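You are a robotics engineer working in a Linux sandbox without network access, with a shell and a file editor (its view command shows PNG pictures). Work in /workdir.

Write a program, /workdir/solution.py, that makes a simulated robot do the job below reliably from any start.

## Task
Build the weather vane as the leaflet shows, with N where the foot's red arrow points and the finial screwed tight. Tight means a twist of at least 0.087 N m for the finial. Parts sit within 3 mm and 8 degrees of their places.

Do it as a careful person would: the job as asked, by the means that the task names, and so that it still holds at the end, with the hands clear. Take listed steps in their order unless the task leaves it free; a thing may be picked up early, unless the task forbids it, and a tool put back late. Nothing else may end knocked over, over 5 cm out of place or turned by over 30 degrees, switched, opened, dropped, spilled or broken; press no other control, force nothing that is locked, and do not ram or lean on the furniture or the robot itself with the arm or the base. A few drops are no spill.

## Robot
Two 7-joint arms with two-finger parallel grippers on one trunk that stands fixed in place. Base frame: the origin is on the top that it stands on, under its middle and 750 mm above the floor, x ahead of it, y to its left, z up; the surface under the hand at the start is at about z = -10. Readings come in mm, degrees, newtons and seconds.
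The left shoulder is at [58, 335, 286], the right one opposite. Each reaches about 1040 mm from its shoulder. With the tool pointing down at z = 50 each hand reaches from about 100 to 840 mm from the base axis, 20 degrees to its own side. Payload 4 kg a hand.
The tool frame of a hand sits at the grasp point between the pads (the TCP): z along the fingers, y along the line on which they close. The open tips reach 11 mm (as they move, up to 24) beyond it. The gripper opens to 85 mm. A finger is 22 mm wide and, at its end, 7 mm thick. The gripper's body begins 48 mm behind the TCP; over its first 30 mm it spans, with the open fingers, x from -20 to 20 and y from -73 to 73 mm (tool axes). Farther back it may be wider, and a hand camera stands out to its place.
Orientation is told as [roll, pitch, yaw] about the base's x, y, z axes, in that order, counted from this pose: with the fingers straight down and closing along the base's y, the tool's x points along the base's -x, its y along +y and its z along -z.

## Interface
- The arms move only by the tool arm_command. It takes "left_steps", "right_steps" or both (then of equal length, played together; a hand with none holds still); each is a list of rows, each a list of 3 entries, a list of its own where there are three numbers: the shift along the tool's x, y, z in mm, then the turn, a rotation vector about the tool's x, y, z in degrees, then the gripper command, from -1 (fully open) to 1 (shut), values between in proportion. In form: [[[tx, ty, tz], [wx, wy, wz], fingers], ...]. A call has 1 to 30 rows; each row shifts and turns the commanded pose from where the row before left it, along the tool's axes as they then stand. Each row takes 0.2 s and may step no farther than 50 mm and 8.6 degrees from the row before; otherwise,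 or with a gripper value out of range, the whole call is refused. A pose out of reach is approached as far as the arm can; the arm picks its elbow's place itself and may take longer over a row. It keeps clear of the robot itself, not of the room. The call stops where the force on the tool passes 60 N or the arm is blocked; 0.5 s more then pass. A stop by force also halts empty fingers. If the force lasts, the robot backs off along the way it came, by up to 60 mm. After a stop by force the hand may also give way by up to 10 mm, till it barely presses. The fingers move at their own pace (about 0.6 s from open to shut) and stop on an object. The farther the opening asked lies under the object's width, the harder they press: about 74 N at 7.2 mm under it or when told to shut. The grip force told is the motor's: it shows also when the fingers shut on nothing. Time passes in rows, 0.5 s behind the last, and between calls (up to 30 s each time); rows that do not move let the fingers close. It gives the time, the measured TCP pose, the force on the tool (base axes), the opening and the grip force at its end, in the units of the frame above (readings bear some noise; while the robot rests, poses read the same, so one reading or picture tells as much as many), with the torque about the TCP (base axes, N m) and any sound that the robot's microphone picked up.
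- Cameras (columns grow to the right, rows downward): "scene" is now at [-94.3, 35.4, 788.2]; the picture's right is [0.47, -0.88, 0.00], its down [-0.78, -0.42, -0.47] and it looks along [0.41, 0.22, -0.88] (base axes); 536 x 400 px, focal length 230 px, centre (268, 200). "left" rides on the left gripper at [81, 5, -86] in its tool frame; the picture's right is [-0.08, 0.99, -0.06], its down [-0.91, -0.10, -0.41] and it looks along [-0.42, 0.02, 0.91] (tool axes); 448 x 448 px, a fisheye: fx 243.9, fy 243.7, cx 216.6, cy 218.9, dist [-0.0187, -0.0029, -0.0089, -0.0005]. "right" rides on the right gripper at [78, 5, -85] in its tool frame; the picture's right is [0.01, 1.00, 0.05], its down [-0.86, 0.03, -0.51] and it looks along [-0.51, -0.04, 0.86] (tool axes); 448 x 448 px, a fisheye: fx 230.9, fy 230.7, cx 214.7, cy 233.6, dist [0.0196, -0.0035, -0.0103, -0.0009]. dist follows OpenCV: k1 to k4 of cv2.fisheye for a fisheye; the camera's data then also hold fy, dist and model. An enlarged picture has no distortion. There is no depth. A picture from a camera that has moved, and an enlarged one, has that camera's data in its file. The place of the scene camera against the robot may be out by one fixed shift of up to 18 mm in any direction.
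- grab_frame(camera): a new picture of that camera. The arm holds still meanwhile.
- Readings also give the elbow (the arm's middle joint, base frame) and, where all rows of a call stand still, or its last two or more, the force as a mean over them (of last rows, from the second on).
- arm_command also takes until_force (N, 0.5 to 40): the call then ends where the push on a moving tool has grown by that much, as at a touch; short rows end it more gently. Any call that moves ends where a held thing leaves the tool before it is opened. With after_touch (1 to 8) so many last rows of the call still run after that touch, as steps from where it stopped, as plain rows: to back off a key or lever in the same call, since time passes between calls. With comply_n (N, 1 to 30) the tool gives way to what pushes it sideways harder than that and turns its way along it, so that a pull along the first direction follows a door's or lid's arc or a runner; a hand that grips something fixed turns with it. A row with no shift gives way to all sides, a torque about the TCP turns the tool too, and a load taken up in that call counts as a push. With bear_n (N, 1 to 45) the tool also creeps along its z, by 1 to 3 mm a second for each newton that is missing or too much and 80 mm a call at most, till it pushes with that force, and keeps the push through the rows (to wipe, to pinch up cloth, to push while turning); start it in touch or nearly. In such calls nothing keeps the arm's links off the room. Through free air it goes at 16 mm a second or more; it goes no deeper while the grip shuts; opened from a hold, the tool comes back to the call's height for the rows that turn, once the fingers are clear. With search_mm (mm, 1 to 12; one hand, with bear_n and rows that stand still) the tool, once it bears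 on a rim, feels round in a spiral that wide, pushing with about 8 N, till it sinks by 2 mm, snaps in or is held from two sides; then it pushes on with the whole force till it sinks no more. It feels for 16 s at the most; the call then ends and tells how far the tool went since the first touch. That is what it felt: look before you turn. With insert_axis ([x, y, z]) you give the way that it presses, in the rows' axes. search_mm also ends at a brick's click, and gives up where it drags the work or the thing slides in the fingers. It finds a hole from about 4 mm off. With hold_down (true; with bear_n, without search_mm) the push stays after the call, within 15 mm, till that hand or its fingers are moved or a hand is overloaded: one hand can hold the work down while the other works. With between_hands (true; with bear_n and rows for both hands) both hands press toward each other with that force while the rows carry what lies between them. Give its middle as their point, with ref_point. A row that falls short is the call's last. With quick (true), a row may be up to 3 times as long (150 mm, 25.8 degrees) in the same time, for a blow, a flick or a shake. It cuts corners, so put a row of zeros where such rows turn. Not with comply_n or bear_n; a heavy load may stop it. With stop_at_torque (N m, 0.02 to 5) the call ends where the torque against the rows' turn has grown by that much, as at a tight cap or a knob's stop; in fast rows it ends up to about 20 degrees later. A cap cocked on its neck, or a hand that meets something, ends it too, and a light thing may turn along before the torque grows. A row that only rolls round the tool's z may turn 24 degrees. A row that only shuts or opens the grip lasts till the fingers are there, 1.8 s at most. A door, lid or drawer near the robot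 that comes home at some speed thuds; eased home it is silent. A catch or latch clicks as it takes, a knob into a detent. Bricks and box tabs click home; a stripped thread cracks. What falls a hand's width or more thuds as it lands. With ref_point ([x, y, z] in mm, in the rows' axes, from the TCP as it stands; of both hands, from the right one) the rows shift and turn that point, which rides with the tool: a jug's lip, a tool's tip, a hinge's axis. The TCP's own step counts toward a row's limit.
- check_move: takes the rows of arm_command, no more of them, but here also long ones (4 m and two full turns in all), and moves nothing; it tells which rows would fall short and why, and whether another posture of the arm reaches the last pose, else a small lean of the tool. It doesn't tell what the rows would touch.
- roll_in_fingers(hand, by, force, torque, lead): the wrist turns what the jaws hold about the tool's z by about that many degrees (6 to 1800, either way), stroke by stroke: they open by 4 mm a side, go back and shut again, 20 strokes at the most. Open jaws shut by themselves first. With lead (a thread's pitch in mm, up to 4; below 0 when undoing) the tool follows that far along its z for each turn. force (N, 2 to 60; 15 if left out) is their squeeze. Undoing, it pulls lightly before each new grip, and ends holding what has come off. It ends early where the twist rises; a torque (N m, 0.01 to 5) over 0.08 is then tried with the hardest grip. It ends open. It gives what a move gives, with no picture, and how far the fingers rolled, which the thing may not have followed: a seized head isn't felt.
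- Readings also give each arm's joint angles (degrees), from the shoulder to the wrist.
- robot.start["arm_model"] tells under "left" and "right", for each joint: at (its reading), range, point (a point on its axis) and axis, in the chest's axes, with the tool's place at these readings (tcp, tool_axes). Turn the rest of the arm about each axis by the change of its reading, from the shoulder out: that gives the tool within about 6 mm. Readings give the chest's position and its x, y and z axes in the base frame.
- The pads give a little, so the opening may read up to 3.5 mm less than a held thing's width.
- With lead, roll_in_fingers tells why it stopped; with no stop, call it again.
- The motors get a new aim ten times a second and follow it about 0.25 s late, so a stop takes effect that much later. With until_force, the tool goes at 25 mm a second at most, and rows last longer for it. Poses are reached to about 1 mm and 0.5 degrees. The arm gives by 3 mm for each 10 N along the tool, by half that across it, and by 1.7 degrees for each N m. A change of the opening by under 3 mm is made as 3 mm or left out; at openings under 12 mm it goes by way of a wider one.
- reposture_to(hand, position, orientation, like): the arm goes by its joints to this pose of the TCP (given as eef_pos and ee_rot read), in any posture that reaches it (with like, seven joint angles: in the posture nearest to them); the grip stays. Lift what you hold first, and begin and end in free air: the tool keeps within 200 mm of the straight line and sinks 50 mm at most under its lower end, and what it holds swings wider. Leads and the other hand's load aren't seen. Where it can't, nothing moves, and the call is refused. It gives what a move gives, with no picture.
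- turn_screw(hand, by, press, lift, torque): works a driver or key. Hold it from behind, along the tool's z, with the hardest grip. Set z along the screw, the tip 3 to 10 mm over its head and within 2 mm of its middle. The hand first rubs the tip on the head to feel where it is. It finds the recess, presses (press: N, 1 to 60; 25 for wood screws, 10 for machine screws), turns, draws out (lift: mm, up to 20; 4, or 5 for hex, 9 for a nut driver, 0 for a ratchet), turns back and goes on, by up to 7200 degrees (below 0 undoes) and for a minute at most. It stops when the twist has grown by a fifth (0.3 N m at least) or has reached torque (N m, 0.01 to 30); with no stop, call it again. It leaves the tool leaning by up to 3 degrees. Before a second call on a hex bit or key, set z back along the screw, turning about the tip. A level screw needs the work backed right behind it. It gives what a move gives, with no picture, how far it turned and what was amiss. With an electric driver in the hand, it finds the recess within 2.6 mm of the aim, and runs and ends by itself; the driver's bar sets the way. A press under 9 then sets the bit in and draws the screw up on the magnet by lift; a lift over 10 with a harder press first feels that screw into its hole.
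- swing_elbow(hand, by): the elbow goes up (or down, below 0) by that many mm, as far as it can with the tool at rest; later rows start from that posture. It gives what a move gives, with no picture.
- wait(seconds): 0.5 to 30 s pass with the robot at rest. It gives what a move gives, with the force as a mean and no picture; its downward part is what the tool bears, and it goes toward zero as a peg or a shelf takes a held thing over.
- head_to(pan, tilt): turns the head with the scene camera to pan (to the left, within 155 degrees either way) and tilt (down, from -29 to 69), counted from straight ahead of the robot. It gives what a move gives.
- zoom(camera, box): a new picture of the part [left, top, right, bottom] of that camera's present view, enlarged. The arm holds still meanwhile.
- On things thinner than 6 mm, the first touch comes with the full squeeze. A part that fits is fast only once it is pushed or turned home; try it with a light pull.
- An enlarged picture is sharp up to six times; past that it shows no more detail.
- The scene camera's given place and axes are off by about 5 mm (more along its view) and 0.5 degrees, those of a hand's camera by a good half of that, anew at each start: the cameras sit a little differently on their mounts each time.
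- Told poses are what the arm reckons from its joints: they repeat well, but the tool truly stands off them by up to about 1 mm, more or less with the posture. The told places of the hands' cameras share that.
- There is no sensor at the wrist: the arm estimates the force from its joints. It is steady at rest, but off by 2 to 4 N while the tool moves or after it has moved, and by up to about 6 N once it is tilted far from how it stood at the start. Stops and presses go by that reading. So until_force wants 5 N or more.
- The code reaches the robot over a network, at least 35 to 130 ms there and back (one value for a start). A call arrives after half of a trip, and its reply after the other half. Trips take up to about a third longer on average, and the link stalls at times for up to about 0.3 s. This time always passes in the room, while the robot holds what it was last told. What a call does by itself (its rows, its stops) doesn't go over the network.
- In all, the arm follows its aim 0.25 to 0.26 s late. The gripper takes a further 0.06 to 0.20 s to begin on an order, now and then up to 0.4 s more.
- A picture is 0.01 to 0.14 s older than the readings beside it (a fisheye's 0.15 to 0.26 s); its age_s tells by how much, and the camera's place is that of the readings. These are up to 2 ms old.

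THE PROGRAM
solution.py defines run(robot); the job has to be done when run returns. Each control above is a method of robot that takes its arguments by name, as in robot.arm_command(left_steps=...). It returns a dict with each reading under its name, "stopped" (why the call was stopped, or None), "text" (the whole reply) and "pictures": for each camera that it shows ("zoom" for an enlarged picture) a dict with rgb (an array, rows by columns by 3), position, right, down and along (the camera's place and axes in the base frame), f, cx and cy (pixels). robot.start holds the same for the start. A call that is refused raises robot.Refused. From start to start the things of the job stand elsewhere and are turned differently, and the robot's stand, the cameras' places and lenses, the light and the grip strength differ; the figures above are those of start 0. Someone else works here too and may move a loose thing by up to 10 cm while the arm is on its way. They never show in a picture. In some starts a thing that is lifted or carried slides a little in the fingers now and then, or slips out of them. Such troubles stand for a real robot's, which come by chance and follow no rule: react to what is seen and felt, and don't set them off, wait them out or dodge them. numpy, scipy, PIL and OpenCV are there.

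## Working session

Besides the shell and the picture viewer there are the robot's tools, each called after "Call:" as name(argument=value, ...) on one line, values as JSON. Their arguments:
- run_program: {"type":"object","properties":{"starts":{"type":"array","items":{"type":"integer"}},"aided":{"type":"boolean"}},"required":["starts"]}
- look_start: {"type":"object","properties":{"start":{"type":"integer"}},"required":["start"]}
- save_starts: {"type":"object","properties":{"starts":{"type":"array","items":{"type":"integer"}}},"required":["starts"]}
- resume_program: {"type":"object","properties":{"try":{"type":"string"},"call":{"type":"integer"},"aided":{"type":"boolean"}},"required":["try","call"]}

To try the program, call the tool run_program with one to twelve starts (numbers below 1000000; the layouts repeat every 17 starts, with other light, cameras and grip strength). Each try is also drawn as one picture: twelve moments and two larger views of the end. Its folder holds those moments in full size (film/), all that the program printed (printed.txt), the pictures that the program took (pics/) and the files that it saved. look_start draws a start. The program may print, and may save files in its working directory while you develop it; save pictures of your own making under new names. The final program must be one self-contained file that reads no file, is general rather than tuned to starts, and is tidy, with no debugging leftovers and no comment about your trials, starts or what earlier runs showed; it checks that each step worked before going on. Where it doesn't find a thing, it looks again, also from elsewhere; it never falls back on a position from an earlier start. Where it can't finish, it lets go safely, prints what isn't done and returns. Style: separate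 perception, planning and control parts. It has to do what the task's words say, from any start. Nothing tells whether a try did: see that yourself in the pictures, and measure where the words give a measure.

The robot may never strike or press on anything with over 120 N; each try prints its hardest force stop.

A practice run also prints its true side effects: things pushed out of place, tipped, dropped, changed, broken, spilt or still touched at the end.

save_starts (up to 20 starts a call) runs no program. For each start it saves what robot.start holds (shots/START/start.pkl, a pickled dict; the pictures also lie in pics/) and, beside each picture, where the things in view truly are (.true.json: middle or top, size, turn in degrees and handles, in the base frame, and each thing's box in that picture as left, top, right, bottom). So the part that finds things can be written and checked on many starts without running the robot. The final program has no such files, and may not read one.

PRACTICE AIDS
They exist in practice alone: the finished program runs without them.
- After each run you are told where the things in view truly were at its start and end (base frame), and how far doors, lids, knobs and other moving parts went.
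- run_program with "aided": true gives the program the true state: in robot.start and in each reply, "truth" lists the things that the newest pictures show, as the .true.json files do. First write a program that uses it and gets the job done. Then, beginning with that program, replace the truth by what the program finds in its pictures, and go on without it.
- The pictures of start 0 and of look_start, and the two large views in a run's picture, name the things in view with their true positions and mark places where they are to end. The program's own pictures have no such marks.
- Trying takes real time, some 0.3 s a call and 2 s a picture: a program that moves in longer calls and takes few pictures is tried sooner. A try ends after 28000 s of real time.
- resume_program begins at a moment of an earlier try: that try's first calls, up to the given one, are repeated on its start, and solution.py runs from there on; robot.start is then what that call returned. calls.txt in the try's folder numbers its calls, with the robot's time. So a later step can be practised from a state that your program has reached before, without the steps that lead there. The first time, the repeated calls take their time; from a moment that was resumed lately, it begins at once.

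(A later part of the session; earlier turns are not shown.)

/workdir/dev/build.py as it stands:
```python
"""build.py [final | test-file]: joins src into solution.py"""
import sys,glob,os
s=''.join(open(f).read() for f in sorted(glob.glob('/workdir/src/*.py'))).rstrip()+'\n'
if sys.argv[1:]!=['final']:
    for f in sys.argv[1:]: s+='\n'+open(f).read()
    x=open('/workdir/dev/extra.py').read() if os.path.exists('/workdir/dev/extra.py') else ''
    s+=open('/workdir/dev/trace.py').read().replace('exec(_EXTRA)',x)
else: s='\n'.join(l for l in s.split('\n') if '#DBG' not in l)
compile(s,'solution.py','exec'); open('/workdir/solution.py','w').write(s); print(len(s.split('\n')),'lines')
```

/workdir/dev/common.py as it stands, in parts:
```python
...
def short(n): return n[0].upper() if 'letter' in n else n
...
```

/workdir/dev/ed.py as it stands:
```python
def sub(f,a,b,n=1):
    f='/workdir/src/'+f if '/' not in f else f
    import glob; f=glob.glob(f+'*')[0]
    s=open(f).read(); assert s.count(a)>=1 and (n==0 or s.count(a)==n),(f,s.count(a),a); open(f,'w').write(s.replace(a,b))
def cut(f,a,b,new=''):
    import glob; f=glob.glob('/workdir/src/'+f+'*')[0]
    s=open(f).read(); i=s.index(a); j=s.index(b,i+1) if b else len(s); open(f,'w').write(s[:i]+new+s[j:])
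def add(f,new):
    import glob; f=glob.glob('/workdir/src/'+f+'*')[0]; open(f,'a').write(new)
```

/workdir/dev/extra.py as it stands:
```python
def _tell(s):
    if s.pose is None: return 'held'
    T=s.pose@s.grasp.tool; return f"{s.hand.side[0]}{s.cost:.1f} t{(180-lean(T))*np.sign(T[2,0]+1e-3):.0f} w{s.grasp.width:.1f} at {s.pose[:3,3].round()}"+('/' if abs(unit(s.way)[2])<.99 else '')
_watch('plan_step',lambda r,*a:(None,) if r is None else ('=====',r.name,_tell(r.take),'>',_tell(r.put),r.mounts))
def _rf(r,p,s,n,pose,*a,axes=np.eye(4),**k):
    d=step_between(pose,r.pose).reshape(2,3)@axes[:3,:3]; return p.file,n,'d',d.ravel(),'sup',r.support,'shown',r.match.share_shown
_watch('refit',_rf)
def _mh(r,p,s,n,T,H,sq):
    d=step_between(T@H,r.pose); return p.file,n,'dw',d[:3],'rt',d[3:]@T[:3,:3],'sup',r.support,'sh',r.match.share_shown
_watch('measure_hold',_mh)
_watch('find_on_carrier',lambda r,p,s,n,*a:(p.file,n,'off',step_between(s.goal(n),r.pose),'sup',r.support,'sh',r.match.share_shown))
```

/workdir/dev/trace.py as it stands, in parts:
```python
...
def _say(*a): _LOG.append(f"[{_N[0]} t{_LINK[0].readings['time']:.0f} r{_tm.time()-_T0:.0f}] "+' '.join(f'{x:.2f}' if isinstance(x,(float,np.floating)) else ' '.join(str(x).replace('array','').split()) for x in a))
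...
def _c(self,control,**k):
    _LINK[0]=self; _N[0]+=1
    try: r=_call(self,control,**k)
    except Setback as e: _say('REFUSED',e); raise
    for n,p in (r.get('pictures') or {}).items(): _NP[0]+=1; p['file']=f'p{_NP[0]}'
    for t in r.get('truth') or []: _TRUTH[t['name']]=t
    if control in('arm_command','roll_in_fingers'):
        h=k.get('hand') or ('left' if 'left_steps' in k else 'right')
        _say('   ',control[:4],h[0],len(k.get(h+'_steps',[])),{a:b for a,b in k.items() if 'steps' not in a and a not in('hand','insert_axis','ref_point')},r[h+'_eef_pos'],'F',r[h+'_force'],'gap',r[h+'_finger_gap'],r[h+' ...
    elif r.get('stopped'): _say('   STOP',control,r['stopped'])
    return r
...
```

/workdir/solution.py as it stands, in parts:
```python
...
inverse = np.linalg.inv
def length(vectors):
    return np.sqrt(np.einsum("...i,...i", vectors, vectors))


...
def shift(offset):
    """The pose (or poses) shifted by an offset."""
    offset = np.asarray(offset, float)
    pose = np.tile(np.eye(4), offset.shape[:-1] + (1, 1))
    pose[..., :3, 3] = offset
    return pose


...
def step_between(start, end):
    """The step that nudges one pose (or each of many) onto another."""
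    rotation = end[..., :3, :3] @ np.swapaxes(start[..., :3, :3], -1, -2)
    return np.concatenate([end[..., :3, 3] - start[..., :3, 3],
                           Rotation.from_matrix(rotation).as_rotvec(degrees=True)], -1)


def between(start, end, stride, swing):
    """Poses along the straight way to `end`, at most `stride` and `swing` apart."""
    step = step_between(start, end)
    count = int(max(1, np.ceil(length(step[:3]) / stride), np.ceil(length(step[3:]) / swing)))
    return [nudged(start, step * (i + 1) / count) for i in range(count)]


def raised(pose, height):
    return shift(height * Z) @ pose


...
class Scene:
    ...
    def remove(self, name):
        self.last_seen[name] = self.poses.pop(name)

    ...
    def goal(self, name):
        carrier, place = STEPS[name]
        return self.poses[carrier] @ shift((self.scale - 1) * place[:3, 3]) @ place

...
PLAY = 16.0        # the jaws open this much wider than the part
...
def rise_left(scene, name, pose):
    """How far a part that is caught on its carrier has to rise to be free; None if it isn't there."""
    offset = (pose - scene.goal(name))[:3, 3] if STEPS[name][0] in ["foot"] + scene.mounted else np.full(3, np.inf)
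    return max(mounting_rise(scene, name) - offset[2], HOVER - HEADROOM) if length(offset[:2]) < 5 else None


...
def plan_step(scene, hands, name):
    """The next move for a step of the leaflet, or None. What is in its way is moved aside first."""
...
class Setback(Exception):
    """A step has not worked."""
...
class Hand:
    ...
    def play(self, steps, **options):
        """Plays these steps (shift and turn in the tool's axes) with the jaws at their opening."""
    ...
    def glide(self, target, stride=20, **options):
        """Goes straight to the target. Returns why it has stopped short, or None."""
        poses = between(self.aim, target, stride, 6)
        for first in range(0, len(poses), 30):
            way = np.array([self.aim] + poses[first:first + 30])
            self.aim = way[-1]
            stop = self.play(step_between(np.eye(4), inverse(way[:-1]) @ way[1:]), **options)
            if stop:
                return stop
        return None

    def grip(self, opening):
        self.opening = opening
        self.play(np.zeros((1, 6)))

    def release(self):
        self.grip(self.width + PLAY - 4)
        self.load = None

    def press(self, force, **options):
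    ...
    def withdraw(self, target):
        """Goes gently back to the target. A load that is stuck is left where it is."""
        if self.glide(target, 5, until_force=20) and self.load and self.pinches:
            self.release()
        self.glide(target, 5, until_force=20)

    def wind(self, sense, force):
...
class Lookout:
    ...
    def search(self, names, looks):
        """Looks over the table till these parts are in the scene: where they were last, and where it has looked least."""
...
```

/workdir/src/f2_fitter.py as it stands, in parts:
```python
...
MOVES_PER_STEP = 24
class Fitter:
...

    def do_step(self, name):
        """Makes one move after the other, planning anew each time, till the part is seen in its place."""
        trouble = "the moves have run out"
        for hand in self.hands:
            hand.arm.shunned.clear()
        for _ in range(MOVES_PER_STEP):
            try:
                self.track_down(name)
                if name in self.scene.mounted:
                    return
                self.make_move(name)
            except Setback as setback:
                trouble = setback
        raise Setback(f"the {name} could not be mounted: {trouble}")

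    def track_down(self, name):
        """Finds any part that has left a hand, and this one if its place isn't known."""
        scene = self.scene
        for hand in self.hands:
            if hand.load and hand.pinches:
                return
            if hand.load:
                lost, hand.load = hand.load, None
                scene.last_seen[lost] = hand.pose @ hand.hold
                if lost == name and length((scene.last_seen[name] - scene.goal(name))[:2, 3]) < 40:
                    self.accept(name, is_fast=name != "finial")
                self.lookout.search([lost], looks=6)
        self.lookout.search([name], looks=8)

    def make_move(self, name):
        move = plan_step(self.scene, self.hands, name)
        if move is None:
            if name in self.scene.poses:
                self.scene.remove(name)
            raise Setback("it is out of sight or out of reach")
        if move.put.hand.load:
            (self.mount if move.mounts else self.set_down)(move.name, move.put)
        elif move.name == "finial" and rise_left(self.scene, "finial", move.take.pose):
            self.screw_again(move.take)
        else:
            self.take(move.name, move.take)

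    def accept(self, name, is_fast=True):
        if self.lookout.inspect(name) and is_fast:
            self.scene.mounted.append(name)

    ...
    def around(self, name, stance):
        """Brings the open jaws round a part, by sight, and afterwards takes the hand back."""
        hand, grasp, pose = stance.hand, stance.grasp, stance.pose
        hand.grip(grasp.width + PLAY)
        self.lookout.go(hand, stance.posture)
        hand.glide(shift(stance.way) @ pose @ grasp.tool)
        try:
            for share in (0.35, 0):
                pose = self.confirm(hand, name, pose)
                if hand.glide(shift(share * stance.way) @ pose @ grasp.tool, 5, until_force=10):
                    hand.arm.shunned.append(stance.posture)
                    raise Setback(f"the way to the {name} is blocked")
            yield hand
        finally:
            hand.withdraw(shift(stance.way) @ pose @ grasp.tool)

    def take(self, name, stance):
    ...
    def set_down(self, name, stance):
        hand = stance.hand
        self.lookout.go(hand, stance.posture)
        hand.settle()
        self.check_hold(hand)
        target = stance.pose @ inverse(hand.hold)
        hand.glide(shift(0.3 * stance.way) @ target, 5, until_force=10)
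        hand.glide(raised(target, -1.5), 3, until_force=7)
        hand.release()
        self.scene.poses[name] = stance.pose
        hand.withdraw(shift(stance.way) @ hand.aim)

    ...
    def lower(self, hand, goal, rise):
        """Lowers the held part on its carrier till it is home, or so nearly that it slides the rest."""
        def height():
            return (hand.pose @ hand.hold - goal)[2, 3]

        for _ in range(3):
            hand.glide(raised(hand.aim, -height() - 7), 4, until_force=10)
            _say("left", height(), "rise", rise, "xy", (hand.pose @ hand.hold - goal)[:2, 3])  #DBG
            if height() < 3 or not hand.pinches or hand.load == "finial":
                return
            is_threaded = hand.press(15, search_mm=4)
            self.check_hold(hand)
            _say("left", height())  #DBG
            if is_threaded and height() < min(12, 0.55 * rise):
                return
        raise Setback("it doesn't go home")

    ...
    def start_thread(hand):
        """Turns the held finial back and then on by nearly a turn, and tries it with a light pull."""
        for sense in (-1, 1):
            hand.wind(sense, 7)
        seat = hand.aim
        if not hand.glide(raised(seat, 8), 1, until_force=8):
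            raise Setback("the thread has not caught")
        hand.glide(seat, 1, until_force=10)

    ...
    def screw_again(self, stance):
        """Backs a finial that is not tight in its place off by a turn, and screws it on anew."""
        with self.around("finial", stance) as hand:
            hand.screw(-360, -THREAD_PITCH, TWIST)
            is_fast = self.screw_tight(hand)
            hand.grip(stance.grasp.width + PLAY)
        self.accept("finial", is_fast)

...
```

View /workdir/runs/025_start13/film.png

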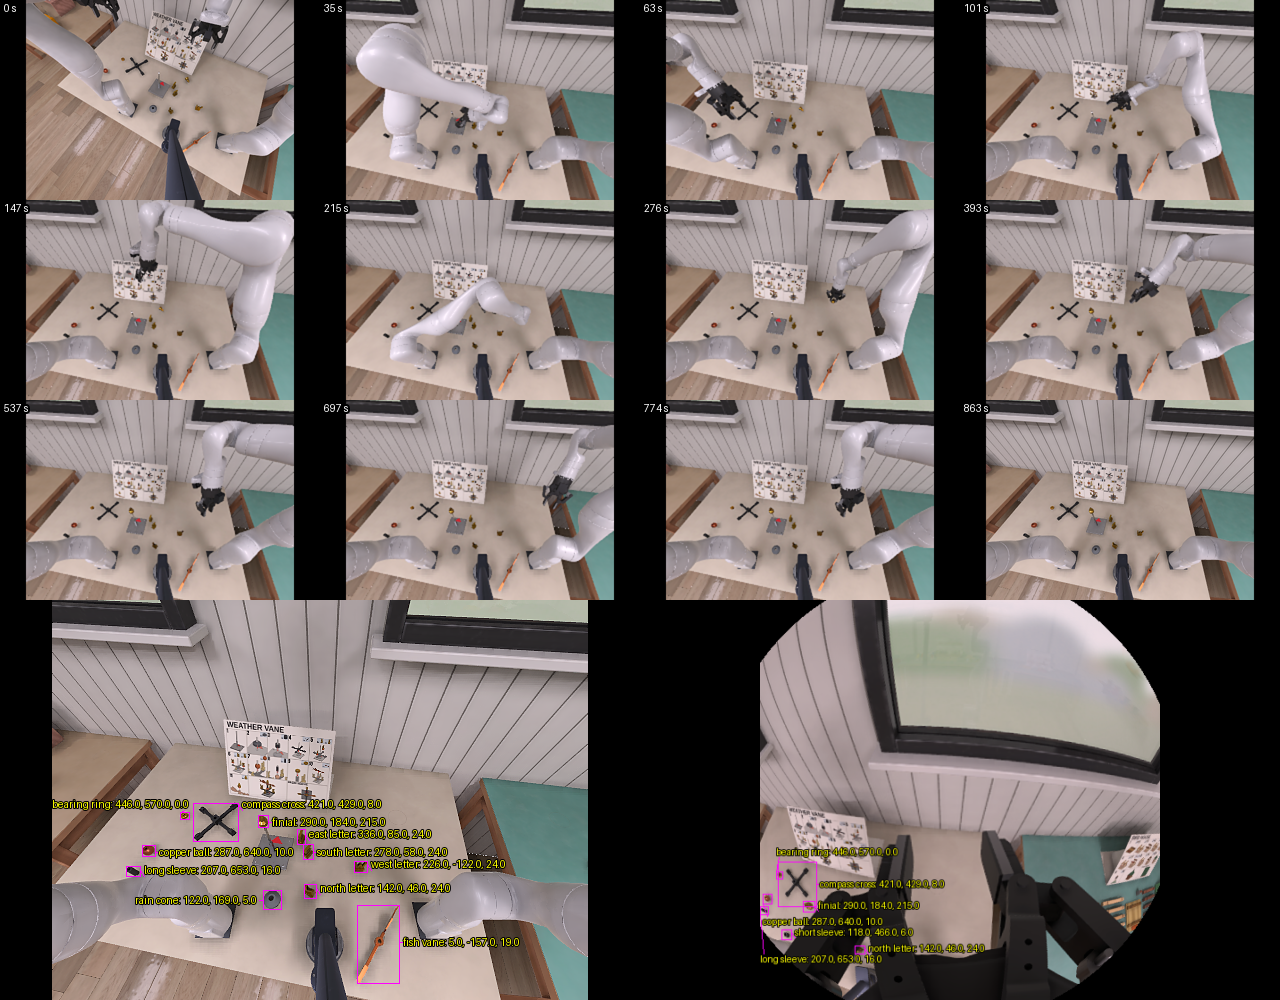

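```bash
cd /workdir && W=230 dev/lg 025_start7 'left [0-9]' | head -14;  W=230 dev/lg 025_start16 'left [0-9]' | head -14; cat src/c2_find.py | sed -n '110,221p'
```

```text
[189] left 8.27 rise 10.51 xy [-0.6 0.1]
[190]  r 24 {'bear_n': 7} [203.9 285.8 214.6] F [-2.2 -0.8 4.5] gap 27.70 36.50  
[191]  r 24 {'bear_n': 7} [202.8 286.7 213.5] F [-1.9 0.0 5.2] gap 27.70 35.50  
[192]  r 8 u8 [202.8 286.7 213.5] F [-2.3 3.0 -4.4] gap 27.70 35.80  
[192] SETBACK the thread has not caught
[193]  r 5 u20 [202.8 287.1 213.6] F [-0.4 10.4 -19.6] gap 27.70 35.70  
[194]  r 1 u20 [202.8 287.1 213.6] F [-0.3 10.6 -19.8] gap 27.70 35.10  
[194] plan_step#103 ===== finial held > r0.2 t0 w28.6 at [203. 286. 182.] True
[196]  r 1 [202.7 287.2 213.7] F [-0.6 13.1 -19.9] gap 27.70 35.40  
[197] measure_hold#104 p70 finial dw [-0.2 0.7 0. ] rt [ 0. 0. -0.] sup 0.83 sh 0.75
[197] refit#105 p70 foot d [-0. -0.3 0. 0. 0. 0. ] sup 0.95 sh 0.21
[198]  r 1 [202.7 287.2 213.7] F [-1.3 15.8 -20.7] gap 27.70 35.20  
[199]  r 3 u10 [202.8 287.0 213.7] F [-1.3 15.0 -19.6] gap 27.70 35.30  
[199] left 3.47 rise 10.51 xy [-0.8 2.4]
[235] left 9.70 rise 10.54 xy [-0.4 0.3]
[236]  l 24 {'bear_n': 7} [257.6 -185.7 218.9] F [-0.4 1.2 4.8] gap 28.30 50.10  
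[237]  l 24 {'bear_n': 7} [258.3 -185.2 217.9] F [-1.1 2.3 6.6] gap 28.30 51.40  
[238]  l 8 u8 [258.3 -185.2 217.9] F [-0.9 1.9 0.2] gap 28.30 50.30 TOUCH 
[239]  l 1 u10 [258.3 -185.2 217.9] F [-0.8 1.8 1.4] gap 28.30 51.00  
[240]  roll l 0 {'by': 1800 'force': 25 'torque': 0.12 'lead': 1.5} [257.4 -184.7 215.2] F [-0.3 1.4 0.4] gap 42.40 0.00  fingers rolled: 760.0 | strokes: 5
[241]  roll l 0 {'by': 1800 'force': 25 'torque': 0.12 'lead': 1.5} [257.5 -185.1 212.3] F [-1.4 -0.7 -0.4] gap 42.40 0.10  fingers rolled: 900.0 | strokes: 6
[242]  roll l 0 {'by': 1800 'force': 25 'torque': 0.12 'lead': 1.5} [257.3 -184.5 210.3] F [-2.2 1.4 0.4] gap 42.40 0.00 the twist at the wrist rose to the torque asked for fingers rolled: 605.0 | strokes: 6
[243]  l 1 [257.3 -184.5 210.3] F [-2.2 1.3 0.4] gap 39.50 0.00  
[244]  l 8 u20 [256.9 -184.5 248.1] F [-0.4 0.0 -1.1] gap 39.50 0.00  
[245]  l 1 u20 [256.9 -184.5 248.0] F [-0.4 0.1 -1.4] gap 39.50 0.10  
[249] find_on_carrier#113 p77 finial off [-0. 0. 0.3 -0. 0.2 -0. ] sup 0.97 sh 1.00
            slide = (np.array(np.unravel_index(likeness.argmax(), likeness.shape))[::-1] - free) * cell
            moved = flattened(spot + np.append(slide, 0), picture.eye, scene.middle(name, pose)[2])
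            scored.append((likeness.max(), name, scene.resting(name, turn(Z, yaw) @ rest, moved)))
        peaks = [s for i, s in enumerate(scored) if s[0] >= max(scored[i - 1][0], scored[(i + 1) % len(scored)][0])]
        found += sorted(peaks, key=lambda s: -s[0])[:3]
    return sorted(found, key=lambda s: -s[0])[:14]


def warmth(picture, shape, pose):
    """How much more yellow or red than the table a body looks."""
    inner = np.concatenate([0.7 * piece + 0.3 * piece.mean(0) for piece in shape.pieces])
    tints = [np.median(np.log((colours[..., 0] + 10) / (colours[..., 2] + 10)))
             for colours in (picture.sample(picture.project(inner, pose)[None], 1.0), picture.rgb[::8, ::8])]
    return tints[0] - tints[1]


def resting_spread(name, pose, room=4.0):
    """How a part at rest may be off a pose, in axes that head as it does."""
    upright = abs(pose[2, 2]) > 0.99
    return room, room, 0, 1 - upright, 1 - upright, 2 * room * (name not in ROUND or not upright)


def merit(finding):
    """Of two findings at one place, the one that explains more edges has more of this."""
    return (finding.support - 0.6) * np.sqrt(len(finding.match.points))


def identify(picture, scene, spot, names, slack=20):
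    """The best finding among these parts at rest near the spot, or None."""
    def fitted(name, pose):
        return refit(picture, scene, name, pose, resting_spread(name, pose), (4, 3, 2, 1.2, 0.8))

    findings = []
    for choice in (slice(0, 1), slice(1, None)):
        ways = [(name, rest) for name in names for rest in resting_turns(name)[choice]]
        for _, name, pose in rough_matches(picture, scene, spot, ways, slack):
            finding = fitted(name, pose)
            tint = warmth(picture, scene.shapes[name], finding.pose)
            if finding.match.share_shown > 0.5 and (tint < 0.3 if name in GREY else tint > 0.05):
                findings.append(finding)
        best = max(findings, key=merit, default=None)
        if best and best.name in LETTERS:
            best = max((fitted(name, best.pose @ turn(Z, yaw)) for name in LETTERS for yaw in (0, 180)), key=merit)
        if best and best.support > SURE:
            break
    return best


def is_legible(picture, finding):
    """Whether the finding is no letter, or one whose face is seen."""
    return finding.name not in LETTERS or abs(unit(picture.eye - finding.pose[:3, 3]) @ finding.pose[:3, 1]) > 0.4


def is_beyond_doubt(picture, finding):
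    usual = abs(lean(finding.pose) - lean(resting_turns(finding.name)[0])) < 10
    return finding.support > SURE and usual and is_legible(picture, finding)


def find_foot(picture, scene, spot):
    """The pose and the seeming scale of the foot near the spot, or None."""
    for _, _, pose in rough_matches(picture, scene, spot, [("plate", np.eye(4))], 35):
        quarters = pose @ symmetries("plate")
        red = redness(picture, placed(quarters, (ARROW + ARROW.mean(0)) / 2)).mean(1)
        if red.max() - np.median(red) > 0.3:
            pose, scale, _, supports = calibrate([("any", picture)], quarters[red.argmax()], 0)
            if supports[0] > 0.55:
                return pose, scale
    return None


def measure_hold(picture, scene, name, tool, hold, squash):
    """Finds a held part. It may have slid down or pivoted between the pads, which squash it by about so many percent.

    The seeming size is left free, for it tells the distance poorly.
    """
    def fitted(slide, pivoting):
        pose, pivot = raised(tool @ hold, -slide), tool.copy()
        pivot[:3, 3] = scene.middle(name, pose)

        def pose_of(values):
            sizes = 1 + (values[5] * (X + Y + Z) - values[6] * Y) / 100
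            turned = pivot @ nudged(np.eye(4), np.r_[0, 0, 0, values[2:5]]) @ np.diag([*sizes, 1])
            return shift((*values[:2], 0)) @ turned @ inverse(pivot) @ pose

        values, matches = fit([Sight(picture, scene.shapes[name], pose_of, scene.covers(name))],
                              (0.7, 0.7, 0.2, pivoting, 0.2, 1.5, squash), (4, 3, 2, 1.2, 0.8), (0,) * 6 + (squash,))
        oddness = 0.02 * (slide > 0) + slide / 500 + pivoting / 75 + length(values[:2]) / 30 + abs(values[5]) / 100
        finding = Finding(name, pose_of(np.append(values[:5], (0, 0))), support(matches), matches[0])
        return finding.support - oddness, finding

    return max(itertools.starmap(fitted, itertools.product((0, 3, 6, 9, 12), (0.3, 3))), key=lambda pair: pair[0])[1]


def find_on_carrier(picture, scene, name, rise):
    """Finds a part at its place, or caught on its way down there from the height `rise`."""
    shape, goal = scene.shapes[name], scene.goal(name)
    yaws = {"fish vane": range(0, 360, 6), "compass cross": range(-42, 45, 6)}.get(name, [0])
    poses = [raised(goal, height) @ turn(Z, yaw) for height in np.arange(-3, rise + 3, 3) for yaw in yaws]
    spread = 0.5, 0.5, 3, 1, 1, 4 * (name not in ROUND)
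    home = refit(picture, scene, name, goal, spread)
    if home.support > SURE:
        return home
    poses.sort(key=lambda pose: -support([match_edges(picture, shape, pose, scene.covers(name), 3)], 3))
    return max([home] + [refit(picture, scene, name, pose, spread, (4, 3, 2, 1.2, 0.8)) for pose in poses[:8]], key=merit)


def is_home(name, pose, goal):
    """Whether a part on its carrier is down at its place. Letters rock with the cross in its play."""
    step = step_between(goal, pose)
    return step[2] < (5 if name in LETTERS else 3.5) and length(step[3:]) < 6
```

```bash
cd /workdir && cat dev/ed.py && cat > /tmp/e.py <<'E'
exec(open('/workdir/dev/ed.py').read())
sub('e1','''        """Goes straight to the target. Returns why it has stopped short, or None."""
        poses = between(self.aim, target, stride, 6)
        for first in range(0, len(poses), 30):
            way = np.array([self.aim] + poses[first:first + 30])
            self.aim = way[-1]
            stop = self.play(step_between(np.eye(4), inverse(way[:-1]) @ way[1:]), **options)
            if stop:
                return stop
        return None
''','''        """Goes straight to the target. Returns whether it has been stopped short."""
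        poses = between(self.aim, target, stride, 6)
        for first in range(0, len(poses), 30):
            way = np.array([self.aim] + poses[first:first + 30])
            self.aim = way[-1]
            if self.play(step_between(np.eye(4), inverse(way[:-1]) @ way[1:]), **options):
                return True
        return False

    def feel(self, target, stride, force):
        """Goes gently toward the target and eases off if it meets this force. Returns whether it has."""
        if self.glide(target, stride, until_force=force):
            return True
        is_held_back = length((self.pose - self.aim)[:3, 3]) > 4
        if is_held_back:
            self.glide(self.pose)
        return is_held_back
''')
sub('e1','''    def release(self):
        self.grip(self.width + PLAY - 4)
        self.load = None
''','''    def loosen(self):
        self.grip(self.width + PLAY - 4)

    def release(self):
        self.loosen()
        self.load = None
''')
sub('e1','''        if self.glide(target, 5, until_force=20) and self.load and self.pinches:
            self.release()
        self.glide(target, 5, until_force=20)
''','''        if self.feel(target, 5, 20):
            if self.load and self.pinches:
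                self.loosen()
            self.feel(target, 5, 20)
''')
sub('f2','hand.glide(shift(share * stance.way) @ pose @ grasp.tool, 5, until_force=10)','hand.feel(shift(share * stance.way) @ pose @ grasp.tool, 5, 10)')
sub('f2','hand.glide(shift(0.3 * stance.way) @ target, 5, until_force=10)','hand.feel(shift(0.3 * stance.way) @ target, 5, 10)')
sub('f2','hand.glide(raised(target, -1.5), 3, until_force=7)','hand.feel(raised(target, -1.5), 3, 7)')
sub('f2','hand.glide(raised(hand.aim, -height() - 7), 4, until_force=10)','hand.feel(raised(hand.aim, -height() - 7), 4, 10)')
sub('f2','hand.glide(raised(seat, 8), 1, until_force=8)','hand.feel(raised(seat, 8), 1, 8)')
sub('f2','hand.glide(seat, 1, until_force=10)','hand.feel(seat, 1, 10)')
cut('f2','    def do_step(self, name):','    def accept(self','''    def do_step(self, name):
        """Makes one move after the other, planning anew each time, till the part is seen in its place."""
        trouble, misses = "the moves have run out", 0
        for hand in self.hands:
            hand.arm.shunned.clear()
        for _ in range(MOVES_PER_STEP):
            try:
                self.track_down(name)
                if name in self.scene.mounted:
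                    return
                self.make_move(name)
            except Setback as setback:
                trouble = setback
            misses = 0 if name in self.scene.poses or any(hand.load for hand in self.hands) else misses + 1
            if misses > 4:
                break
        raise Setback(f"the {name} could not be mounted: {trouble}")

    def track_down(self, name):
        """Finds any part that has left a hand, and this one if its place isn't known."""
        scene, wanted = self.scene, {name}
        for hand in self.hands:
            if hand.load and hand.pinches:
                return
            if hand.load:
                wanted.add(hand.load)
                scene.last_seen[hand.load], hand.load = hand.pose @ hand.hold, None
        if name not in scene.poses and name in scene.last_seen:
            if length((scene.last_seen[name] - scene.goal(name))[:2, 3]) < 40:
                self.accept(name, is_fast=name != "finial")
        self.lookout.search(wanted, looks=8)

    def make_move(self, name):
        move = plan_step(self.scene, self.hands, name)
        if move is None:
            if name in self.scene.poses:
                self.scene.remove(name)
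            raise Setback("it is out of sight or out of reach")
        if move.put.hand.load:
            (self.mount if move.mounts else self.set_down)(move.name, move.put)
        elif move.name == "finial" and rise_left(self.scene, "finial", move.take.pose):
            self.screw_again(move.take)
        else:
            self.take(move.name, move.take)

''')
E
python3 /tmp/e.py; grep -n "def accept" -B3 -A3 src/f2_fitter.py; grep -n until_force src/*.py
python3 - <<'E'
p='/workdir/dev/trace.py'; s=open(p).read()
s=s.replace("elif r.get('stopped'): _say('   STOP',control,r['stopped'])","elif r.get('stopped'): _say('   STOP',control,k.get('position') and np.round(k['position']),'at',r[k['hand']+'_eef_pos'],r[k['hand']+'_joint angles'],r['stopped'])")
open(p,'w').write(s)
E
python3 dev/build.py; wc -l solution.py
```

```text
def sub(f,a,b,n=1):
    f='/workdir/src/'+f if '/' not in f else f
    import glob; f=glob.glob(f+'*')[0]
    s=open(f).read(); assert s.count(a)>=1 and (n==0 or s.count(a)==n),(f,s.count(a),a); open(f,'w').write(s.replace(a,b))
def cut(f,a,b,new=''):
    import glob; f=glob.glob('/workdir/src/'+f+'*')[0]
    s=open(f).read(); i=s.index(a); j=s.index(b,i+1) if b else len(s); open(f,'w').write(s[:i]+new+s[j:])
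def add(f,new):
    import glob; f=glob.glob('/workdir/src/'+f+'*')[0]; open(f,'a').write(new)
55-        else:
56-            self.take(move.name, move.take)
57-
58:    def accept(self, name, is_fast=True):
59-        if self.lookout.inspect(name) and is_fast:
60-            self.scene.mounted.append(name)
61-
src/e1_control.py:141:        if self.glide(target, stride, until_force=force):
1943 lines
1942 solution.py
```

Call:
run_program(starts=[2,3,6,7,10,11,14,16])

```text
start 2: the program ran to its end; ended at 1322 s after 585 calls; force stops 0; side effects: none; picture: runs/026_start2/film.png
truly, at the start (base frame, mm): rain cone middle [299.0, 134.0, 1.0], turned -160.0 degrees; short sleeve middle [393.0, 770.0, 2.0], turned 44.0 degrees; compass cross middle [284.0, 533.0, 4.0], turned -51.0 degrees; copper ball middle [386.0, 296.0, 6.0], turned 13.0 degrees; long sleeve middle [82.0, 561.0, 11.0], turned -131.0 degrees; bearing ring middle [364.0, 822.0, -4.0], turned 161.0 degrees; fish vane middle [52.0, -120.0, 14.0], turned -26.0 degrees; north letter middle [104.0, 193.0, 19.0], turned -67.0 degrees; east letter middle [160.0, -99.0, 19.0], turned -34.0 degrees; south letter middle [298.0, 212.0, 19.0], turned -131.0 degrees; west letter middle [221.0, 831.0, 19.0], turned -52.0 degrees; finial middle [269.0, -16.0, 2.0], turned 108.0 degrees
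truly, at the end (base frame, mm): rain cone middle [233.0, 289.0, 9.0], turned -119.0 degrees; short sleeve middle [233.0, 289.0, 29.0], turned -4.0 degrees; compass cross middle [232.0, 290.0, 53.0], turned -92.0 degrees; copper ball middle [232.0, 290.0, 80.0], turned 35.0 degrees; long sleeve middle [232.0, 290.0, 115.0], turned 129.0 degrees; bearing ring middle [232.0, 290.0, 139.0], turned 121.0 degrees; fish vane middle [233.0, 291.0, 167.0], turned -92.0 degrees; north letter middle [316.0, 288.0, 78.0], turned -2.0 degrees; east letter middle [229.0, 207.0, 78.0], turned -92.0 degrees; south letter middle [149.0, 293.0, 78.0], turned -2.0 degrees; west letter middle [235.0, 374.0, 78.0], turned 88.0 degrees; finial middle [233.0, 290.0, 193.0], turned -25.0 degrees
The weather vane is built and its finial is tight.
setbacks 9 [583 t1317 r1208] find_o

start 3: the program ran to its end; ended at 330 s after 210 calls; force stops 0; side effects: none; picture: runs/026_start3/film.png
truly, at the start (base frame, mm): rain cone middle [743.0, 482.0, 4.0], turned -105.0 degrees; short sleeve middle [241.0, 139.0, 5.0], turned -160.0 degrees; compass cross middle [396.0, 430.0, 7.0], turned -15.0 degrees; copper ball middle [336.0, 688.0, 9.0], turned -167.0 degrees; long sleeve middle [-30.0, 75.0, 14.0], turned -99.0 degrees; bearing ring middle [295.0, 618.0, -1.0], turned -75.0 degrees; fish vane middle [151.0, 79.0, 17.0], turned -69.0 degrees; north letter middle [586.0, 607.0, 22.0], turned 151.0 degrees; east letter middle [52.0, -115.0, 22.0], turned -169.0 degrees; south letter middle [206.0, -103.0, 22.0], turned 123.0 degrees; west letter middle [347.0, 168.0, 22.0], turned -150.0 degrees; finial middle [66.0, 245.0, 4.0], turned 145.0 degrees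; leaflet middle [624.0, 135.0, 130.0], turned -138.0 degrees
truly, at the end (base frame, mm): rain cone middle [743.0, 482.0, 4.0], turned -105.0 degrees; short sleeve middle [241.0, 139.0, 5.0], turned -160.0 degrees; compass cross middle [396.0, 430.0, 7.0], turned -15.0 degrees; copper ball middle [336.0, 688.0, 9.0], turned -167.0 degrees; long sleeve middle [-30.0, 75.0, 14.0], turned -99.0 degrees; bearing ring middle [295.0, 618.0, -1.0], turned -75.0 degrees; fish vane middle [151.0, 79.0, 17.0], turned -69.0 degrees; north letter middle [586.0, 607.0, 22.0], turned 151.0 degrees; east letter middle [52.0, -115.0, 22.0], turned -169.0 degrees; south letter middle [206.0, -103.0, 22.0], turned 123.0 degrees; west letter middle [347.0, 168.0, 22.0], turned -150.0 degrees; finial middle [66.0, 245.0, 4.0], turned 145.0 degrees
Not mounted: rain cone, short sleeve, compass cross, S, N, W, E, copper ball, long sleeve, bearing ring, fish vane, finial (the rain cone could not be mounted: the rain cone is not where it was).
setbacks 8 [207 t320 r265] SETBACK

start 6: the program ran to its end; ended at 1297 s after 574 calls; force stops 0; side effects: none; picture: runs/026_start6/film.png
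truly, at the start (base frame, mm): rain cone middle [356.0, 498.0, 1.0], turned 0.0 degrees; short sleeve middle [294.0, 85.0, 2.0], turned -87.0 degrees; compass cross middle [343.0, 219.0, 4.0], turned 53.0 degrees; copper ball middle [139.0, -3.0, 6.0], turned -158.0 degrees; long sleeve middle [528.0, 462.0, 12.0], turned 115.0 degrees; bearing ring middle [509.0, 396.0, -4.0], turned 123.0 degrees; fish vane middle [236.0, -375.0, 15.0], turned -95.0 degrees; north letter middle [114.0, -123.0, 20.0], turned -89.0 degrees; east letter middle [-4.0, -438.0, 20.0], turned -149.0 degrees; south letter middle [311.0, -101.0, 20.0], turned 53.0 degrees; west letter middle [227.0, -84.0, 20.0], turned -179.0 degrees; finial middle [134.0, -412.0, 2.0], turned 180.0 degrees; leaflet middle [614.0, -4.0, 125.0], turned -102.0 degrees
truly, at the end (base frame, mm): rain cone middle [261.0, -3.0, 9.0], turned -90.0 degrees; short sleeve middle [263.0, -3.0, 32.0], turned -86.0 degrees; compass cross middle [262.0, -3.0, 57.0], turned 77.0 degrees; copper ball middle [262.0, -3.0, 87.0], turned -173.0 degrees; long sleeve middle [262.0, -4.0, 124.0], turned 86.0 degrees; bearing ring middle [263.0, -3.0, 151.0], turned 114.0 degrees; fish vane middle [263.0, -2.0, 180.0], turned -104.0 degrees; north letter middle [350.0, -23.0, 84.0], turned -13.0 degrees; east letter middle [241.0, -91.0, 84.0], turned -105.0 degrees; south letter middle [174.0, 18.0, 84.0], turned -13.0 degrees; west letter middle [282.0, 85.0, 84.0], turned -103.0 degrees; finial middle [262.0, -3.0, 208.0], turned -108.0 degrees
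The weather vane is built and its finial is tight.
setbacks 7 [572 t1292 r1198] find_o

start 7: the program ran to its end; ended at 815 s after 667 calls; force stops 0; side effects: wv cone is still touched; picture: runs/026_start7/film.png
truly, at the start (base frame, mm): rain cone middle [326.0, 318.0, 5.0], turned 27.0 degrees; short sleeve middle [-17.0, 646.0, 6.0], turned 17.0 degrees; compass cross middle [240.0, 491.0, 8.0], turned 170.0 degrees; copper ball middle [23.0, 466.0, 10.0], turned 62.0 degrees; long sleeve middle [202.0, 367.0, 15.0], turned 114.0 degrees; bearing ring middle [187.0, 709.0, -1.0], turned 6.0 degrees; fish vane middle [430.0, 9.0, 18.0], turned 170.0 degrees; north letter middle [248.0, 45.0, 23.0], turned -161.0 degrees; east letter middle [65.0, -139.0, 23.0], turned 152.0 degrees; south letter middle [277.0, -279.0, 23.0], turned -122.0 degrees; west letter middle [292.0, 170.0, 23.0], turned 53.0 degrees; finial middle [222.0, 178.0, 5.0], turned 174.0 degrees
truly, at the end (base frame, mm): rain cone middle [261.0, -329.0, 815.0], turned -94.0 degrees; short sleeve middle [-17.0, 646.0, 6.0], turned 17.0 degrees; compass cross middle [240.0, 491.0, 8.0], turned 170.0 degrees; copper ball middle [23.0, 466.0, 10.0], turned 62.0 degrees; long sleeve middle [202.0, 367.0, 15.0], turned 114.0 degrees; bearing ring middle [187.0, 709.0, -1.0], turned 6.0 degrees; fish vane middle [430.0, 9.0, 18.0], turned 170.0 degrees; north letter middle [248.0, 45.0, 23.0], turned -161.0 degrees; east letter middle [65.0, -139.0, 23.0], turned 152.0 degrees; south letter middle [277.0, -279.0, 23.0], turned -122.0 degrees; west letter middle [292.0, 170.0, 23.0], turned 53.0 degrees; finial middle [222.0, 178.0, 5.0], turned 174.0 degrees
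Not mounted: rain cone, short sleeve, compass cross, S, N, W, E, copper ball, long sleeve, bearing ring, fish vane, finial (the rain cone could not be mounted: it is out of sight or out of reach).
setbacks 18 [665 t806 r845] SETBACK

start 10: the program ran to its end; ended at 1120 s after 492 calls; force stops 0; side effects: none; picture: runs/026_start10/film.png
truly, at the start (base frame, mm): rain cone middle [449.0, -148.0, 2.0], turned -98.0 degrees; short sleeve middle [144.0, 302.0, 3.0], turned 154.0 degrees; compass cross middle [251.0, 10.0, 5.0], turned 6.0 degrees; copper ball middle [17.0, 145.0, 7.0], turned 62.0 degrees; long sleeve middle [-33.0, 185.0, 12.0], turned -147.0 degrees; bearing ring middle [-122.0, 64.0, -3.0], turned -122.0 degrees; fish vane middle [622.0, -450.0, 15.0], turned -79.0 degrees; north letter middle [404.0, -250.0, 20.0], turned -172.0 degrees; east letter middle [205.0, -269.0, 20.0], turned -114.0 degrees; south letter middle [520.0, -507.0, 20.0], turned -88.0 degrees; west letter middle [461.0, -364.0, 20.0], turned 11.0 degrees; finial middle [459.0, -649.0, 3.0], turned -71.0 degrees; leaflet middle [571.0, 22.0, 128.0], turned -49.0 degrees
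truly, at the end (base frame, mm): rain cone middle [313.0, -200.0, 10.0], turned -110.0 degrees; short sleeve middle [313.0, -200.0, 31.0], turned -42.0 degrees; compass cross middle [314.0, -200.0, 54.0], turned 33.0 degrees; copper ball middle [313.0, -200.0, 82.0], turned 5.0 degrees; long sleeve middle [314.0, -200.0, 116.0], turned -177.0 degrees; bearing ring middle [313.0, -200.0, 141.0], turned 106.0 degrees; fish vane middle [313.0, -199.0, 168.0], turned -57.0 degrees; north letter middle [384.0, -154.0, 79.0], turned 33.0 degrees; east letter middle [359.0, -270.0, 79.0], turned -58.0 degrees; south letter middle [243.0, -245.0, 79.0], turned 33.0 degrees; west letter middle [268.0, -129.0, 79.0], turned 123.0 degrees; finial middle [313.0, -200.0, 195.0], turned 161.0 degrees
The weather vane is built and its finial is tight.
setbacks 3 [489 t1114 r1015] find_o

start 11: the program ran to its end; ended at 533 s after 315 calls; force stops 0; side effects: none; picture: runs/026_start11/film.png
truly, at the start (base frame, mm): rain cone middle [208.0, 502.0, 9.0], turned 131.0 degrees; short sleeve middle [159.0, 178.0, 10.0], turned -58.0 degrees; compass cross middle [404.0, 201.0, 12.0], turned 101.0 degrees; copper ball middle [232.0, 222.0, 14.0], turned -174.0 degrees; long sleeve middle [137.0, 38.0, 19.0], turned -88.0 degrees; bearing ring middle [269.0, 362.0, 3.0], turned 114.0 degrees; fish vane middle [377.0, -198.0, 22.0], turned -161.0 degrees; north letter middle [303.0, 78.0, 28.0], turned 176.0 degrees; east letter middle [146.0, -163.0, 28.0], turned -27.0 degrees; south letter middle [382.0, -322.0, 28.0], turned -136.0 degrees; west letter middle [410.0, -37.0, 28.0], turned 75.0 degrees; finial middle [162.0, -447.0, 9.0], turned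 -90.0 degrees
truly, at the end (base frame, mm): rain cone middle [208.0, 505.0, 9.0], turned 132.0 degrees; short sleeve middle [159.0, 178.0, 10.0], turned -58.0 degrees; compass cross middle [404.0, 201.0, 12.0], turned 101.0 degrees; copper ball middle [232.0, 222.0, 14.0], turned -174.0 degrees; long sleeve middle [137.0, 38.0, 19.0], turned -88.0 degrees; bearing ring middle [269.0, 362.0, 3.0], turned 114.0 degrees; fish vane middle [377.0, -198.0, 22.0], turned -161.0 degrees; north letter middle [303.0, 78.0, 28.0], turned 176.0 degrees; east letter middle [146.0, -163.0, 28.0], turned -27.0 degrees; south letter middle [382.0, -322.0, 28.0], turned -136.0 degrees; west letter middle [410.0, -37.0, 28.0], turned 75.0 degrees
Not mounted: rain cone, short sleeve, compass cross, S, N, W, E, copper ball, long sleeve, bearing ring, fish vane, finial (the rain cone could not be mounted: the rain cone is not where it was).
setbacks 17 [309 t518 r381] SETBACK

start 14: the program ran to its end; ended at 1140 s after 491 calls; force stops 0; side effects: none; picture: runs/026_start14/film.png
truly, at the start (base frame, mm): rain cone middle [143.0, 793.0, 1.0], turned -135.0 degrees; short sleeve middle [367.0, 657.0, 2.0], turned -95.0 degrees; compass cross middle [340.0, 489.0, 4.0], turned -113.0 degrees; copper ball middle [5.0, 510.0, 6.0], turned 92.0 degrees; long sleeve middle [152.0, 697.0, 11.0], turned -18.0 degrees; bearing ring middle [146.0, 377.0, -4.0], turned 53.0 degrees; fish vane middle [372.0, -212.0, 15.0], turned -117.0 degrees; north letter middle [211.0, -104.0, 20.0], turned 51.0 degrees; east letter middle [325.0, 212.0, 20.0], turned -116.0 degrees; south letter middle [307.0, 46.0, 20.0], turned 89.0 degrees; west letter middle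 [252.0, -223.0, 20.0], turned -157.0 degrees; finial middle [219.0, 89.0, 2.0], turned -84.0 degrees
truly, at the end (base frame, mm): rain cone middle [244.0, 280.0, 9.0], turned 140.0 degrees; compass cross middle [244.0, 281.0, 56.0], turned -174.0 degrees; copper ball middle [245.0, 282.0, 85.0], turned -39.0 degrees; long sleeve middle [244.0, 282.0, 121.0], turned -73.0 degrees; bearing ring middle [244.0, 281.0, 147.0], turned 42.0 degrees; fish vane middle [244.0, 282.0, 176.0], turned -86.0 degrees; north letter middle [332.0, 290.0, 82.0], turned 5.0 degrees; east letter middle [253.0, 194.0, 82.0], turned -85.0 degrees; south letter middle [156.0, 273.0, 82.0], turned 6.0 degrees; west letter middle [236.0, 369.0, 82.0], turned -85.0 degrees; finial middle [244.0, 281.0, 204.0], turned 36.0 degrees
The weather vane is built and its finial is tight.
setbacks 2 [489 t1135 r941] find_on

start 16: the program ran to its end; ended at 1235 s after 507 calls; force stops 0; side effects: none; picture: runs/026_start16/film.png
truly, at the start (base frame, mm): rain cone middle [136.0, 239.0, 7.0], turned 169.0 degrees; short sleeve middle [193.0, -31.0, 8.0], turned -128.0 degrees; compass cross middle [360.0, 32.0, 10.0], turned -91.0 degrees; copper ball middle [17.0, 219.0, 12.0], turned 111.0 degrees; long sleeve middle [78.0, -20.0, 17.0], turned -98.0 degrees; bearing ring middle [199.0, 245.0, 1.0], turned -143.0 degrees; fish vane middle [443.0, -293.0, 20.0], turned 74.0 degrees; north letter middle [261.0, -315.0, 25.0], turned 45.0 degrees; east letter middle [474.0, -539.0, 25.0], turned -119.0 degrees; south letter middle [389.0, -157.0, 25.0], turned 47.0 degrees; west letter middle [246.0, -397.0, 25.0], turned -166.0 degrees; finial middle [201.0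, -352.0, 7.0], turned 19.0 degrees; leaflet middle [612.0, -112.0, 121.0], turned -75.0 degrees
truly, at the end (base frame, mm): rain cone middle [258.0, -185.0, 15.0], turned 149.0 degrees; short sleeve middle [258.0, -185.0, 36.0], turned -134.0 degrees; compass cross middle [258.0, -184.0, 61.0], turned -171.0 degrees; copper ball middle [258.0, -185.0, 90.0], turned 104.0 degrees; long sleeve middle [258.0, -185.0, 125.0], turned -134.0 degrees; bearing ring middle [258.0, -184.0, 151.0], turned 92.0 degrees; fish vane middle [257.0, -184.0, 179.0], turned -81.0 degrees; north letter middle [344.0, -171.0, 86.0], turned 9.0 degrees; east letter middle [271.0, -271.0, 86.0], turned -81.0 degrees; south letter middle [172.0, -198.0, 86.0], turned 9.0 degrees; west letter middle [244.0, -98.0, 86.0], turned -81.0 degrees; finial middle [258.0, -184.0, 207.0], turned 104.0 degrees
The weather vane is built and its finial is tight.
setbacks 4 [505 t1229 r1076] find_o
```

```bash
cd /workdir && for s in 2 6 10 14 16; do echo == $s; grep -h "SETBACK\|STOP" runs/026_start$s/log.txt | grep -v "found no way" | cut -c1-150; done; for s in 3 11; do echo == $s; W=170 dev/lg 026_start$s | grep -vE "identify|no way th" | head -22; done; echo == 7;  W=170 dev/lg 026_start7 | grep -vE "identify|no way th" | head -24
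```

```text
== 2
[344 t644 r532] SETBACK the copper ball is not where it was
[469 t915 r831] SETBACK the fish vane is not where it was
[524 t1032 r964] SETBACK the finial is not where it was
== 6
[335 t621 r545] STOP reposture_to [ 386. -259. 208.] at [386.4, -263.9, 206.5] [36.8, 1.0, 4.2, 135.7, 44.7, 33.9, -96.7] stopped (right hand): the he
[335 t621 r545] SETBACK the right arm has not got on its way
[459 t855 r770] SETBACK the fish vane is not where it was
== 10
== 14
[405 t768 r627] SETBACK the fish vane is not where it was
== 16
[451 t908 r779] SETBACK the finial has moved
== 3
[131] plan_step#82 ===== rain cone l1.7 t54 w51.7 at [744. 480. -6.] > l1.9 t54 w51.7 at [323. 265. 2.] True
[132]  l 1 [250.4 328.6 827.6] F [-2.4 -3.4 0.0] gap 68.40 0.00  
[142]  l 1 [737.7 487.0 96.8] F [-0.2 -4.2 0.6] gap 68.40 0.00  
[143] refit#83 p57 rain cone d [0.3 0.1 0. 0. 0. 0. ] sup 0.56 sh 1.00
[143] SETBACK the rain cone is not where it was
[144]  l 1 u20 [737.7 487.0 96.9] F [-0.2 -4.2 0.6] gap 68.40 0.00  
[155] plan_step#96 ===== rain cone l1.6 t54 w51.7 at [743. 479. -6.] > l1.6 t54 w51.7 at [323. 265. 2.] True
[156]  l 1 [639.9 544.4 122.2] F [-0.5 -1.8 0.1] gap 68.40 0.00  
[158]  l 1 [735.7 486.4 96.4] F [-2.9 -2.1 3.2] gap 68.40 0.00  
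[159] refit#97 p65 rain cone d [1.6 0.9 0. 0. 0. 0. ] sup 0.52 sh 1.00
[159] SETBACK the rain cone is not where it was
[160]  l 1 u20 [735.7 486.4 96.5] F [-2.9 -2.2 3.2] gap 68.40 0.00  
[174] plan_step#110 ===== rain cone l1.6 t54 w51.7 at [742. 481. -6.] > l1.5 t54 w51.7 at [323. 265. 2.] True
[175]  l 1 [573.0 440.5 317.8] F [-1.3 -0.4 -0.8] gap 68.40 0.00  
[177]  l 1 [735.4 487.7 96.5] F [0.1 -1.7 1.5] gap 68.40 0.10  
[178] refit#111 p74 rain cone d [ 2.3 -0.4 0. 0. 0. 0. ] sup 0.54 sh 1.00
[178] SETBACK the rain cone is not where it was
[179]  l 1 u20 [735.4 487.7 96.5] F [0.1 -1.6 1.4] gap 68.40 0.10  
[193] plan_step#124 ===== rain cone l1.6 t54 w51.7 at [743. 481. -6.] > l1.5 t54 w51.7 at [323. 265. 2.] True
[194]  l 1 [583.2 452.0 317.6] F [-2.0 -1.0 -1.4] gap 68.40 0.10  
[196]  l 1 [735.9 487.5 97.0] F [-0.6 -1.6 2.6] gap 68.40 0.10  
[197] refit#125 p83 rain cone d [ 2. -0.6 0. 0. 0. 0. ] sup 0.61 sh 1.00
== 11
[128] plan_step#78 ===== rain cone r2.6 t54 w55.4 at [206. 504. -3.] > r1.9 t54 w55.4 at [293. -37. 6.] True
[129]  r 1 [341.7 274.9 127.7] F [0.3 0.4 -1.8] gap 71.30 0.10  
[132]  r 1 [206.2 494.7 100.0] F [3.6 0.6 1.4] gap 71.30 0.20  
[133] refit#79 p55 rain cone d [ 2. -0.8 0. 0. 0. 0. ] sup 0.93 sh 1.00
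[134]  r 11 u10 [207.5 493.4 48.1] F [1.2 0.6 1.7] gap 71.30 0.10  
[135] refit#80 p56 rain cone d [ 0.1 -0.2 0. 0. 0. 0. ] sup 0.95 sh 1.00
[136]  r 6 u10 [208.3 493.0 19.0] F [1.2 -1.4 -0.6] gap 71.30 0.00  
[137]  r 1 [208.2 493.1 21.1] F [1.5 -1.5 1.2] gap 50.00 4.30  
[138]  r 1 [207.8 493.0 19.3] F [1.6 -0.9 -0.6] gap 71.60 0.00  
[138] SETBACK the jaws have missed the rain cone
[139]  r 16 u20 [207.9 493.0 98.8] F [2.4 1.0 -2.1] gap 71.60 0.00  
[139] plan_step#81 ===== rain cone r2.9 t54 w55.4 at [208. 503. -3.] > r1.7 t54 w55.4 at [293. -37. 6.] True
[140]  r 1 [207.9 493.0 98.8] F [2.0 0.7 -2.3] gap 71.60 0.10  
[142]  r 1 [212.2 494.9 100.6] F [1.0 0.4 0.8] gap 71.60 0.10  
[143] refit#82 p57 rain cone d [-0.2 0.8 0. 0. 0. 0. ] sup 0.94 sh 1.00
[144]  r 11 u10 [212.0 494.9 48.6] F [0.3 -1.1 0.6] gap 71.60 0.00  
[145] refit#83 p58 rain cone d [0.4 0.2 0. 0. 0. 0. ] sup 0.97 sh 1.00
[146]  r 6 u10 [212.8 495.4 19.8] F [2.1 0.2 0.3] gap 71.60 0.10  
[147]  r 1 [213.2 495.2 21.0] F [3.2 -0.1 2.0] gap 48.40 7.10  
[148]  r 1 [212.7 494.8 20.0] F [1.7 1.0 -1.0] gap 72.00 0.00  
[148] SETBACK the jaws have missed the rain cone
[149]  r 16 u20 [212.7 495.2 99.8] F [-0.9 0.1 0.0] gap 72.00 0.10  
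== 7
[170] plan_step#137 ===== rain cone r1.7 t54 w53.1 at [325. 316. -5.] > r1.7 t54 w53.1 at [203. 286. 3.] True
[171]  r 1 [250.0 -328.7 827.2] F [1.2 1.7 -0.3] gap 69.30 0.10  
[176]  r 1 [328.4 307.2 97.5] F [0.0 1.1 -0.7] gap 69.30 0.00  
[177] refit#138 p86 rain cone d [0.6 1.4 0. 0. 0. 0. ] sup 0.95 sh 1.00
[178]  r 11 u10 [328.6 308.6 45.0] F [-0.2 1.1 0.6] gap 69.30 0.10  
[179] refit#139 p87 rain cone d [ 0. -0.5 0. 0. 0. 0. ] sup 0.98 sh 1.00
[180]  r 6 u10 [328.7 308.8 16.7] F [-0.2 -0.1 -0.8] gap 69.30 0.00  
[181]  r 1 [328.6 308.6 17.2] F [-0.4 -0.5 0.4] gap 48.50 3.70  
[182]  r 1 [328.7 308.4 16.8] F [-0.1 0.0 -0.7] gap 69.30 0.00  
[182] SETBACK the jaws have missed the rain cone
[183]  r 16 u20 [328.8 308.2 95.7] F [-2.0 0.1 -2.7] gap 69.30 0.10  
[183] plan_step#140 ===== rain cone r3.2 t54 w53.1 at [326. 317. -5.] > r1.3 t54 w53.1 at [203. 286. 3.] True
[184]  r 1 [328.8 308.2 95.8] F [-1.9 0.1 -2.7] gap 69.30 0.10  
[188]  r 1 [321.2 309.4 97.2] F [0.9 1.1 -0.6] gap 69.30 0.10  
[189] refit#141 p88 rain cone d [-0.1 0.7 0. 0. 0. 0. ] sup 0.88 sh 1.00
[190]  r 11 u10 [321.4 309.1 45.6] F [0.3 0.6 0.5] gap 69.30 0.00  
[191] refit#142 p89 rain cone d [-0.6 -0. 0. 0. 0. 0. ] sup 0.96 sh 1.00
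[192]  r 6 u10 [320.5 309.3 17.4] F [-0.2 1.0 -0.4] gap 69.30 0.00  
[193]  r 1 [320.4 309.2 18.0] F [0.5 0.8 1.2] gap 48.80 4.70  
[194]  r 1 [321.3 309.7 17.4] F [0.1 1.5 -2.2] gap 69.60 0.10  
[194] SETBACK the jaws have missed the rain cone
[195]  r 16 u20 [320.8 309.0 96.2] F [-0.4 1.7 -3.4] gap 69.60 0.00  
[195] plan_step#143 ===== rain cone r3.2 t54 w53.1 at [325. 318. -5.] > r1.7 t54 w53.1 at [203. 286. 3.] True
[196]  r 1 [320.6 309.2 96.4] F [-0.3 1.7 -3.5] gap 69.60 0.10  
```

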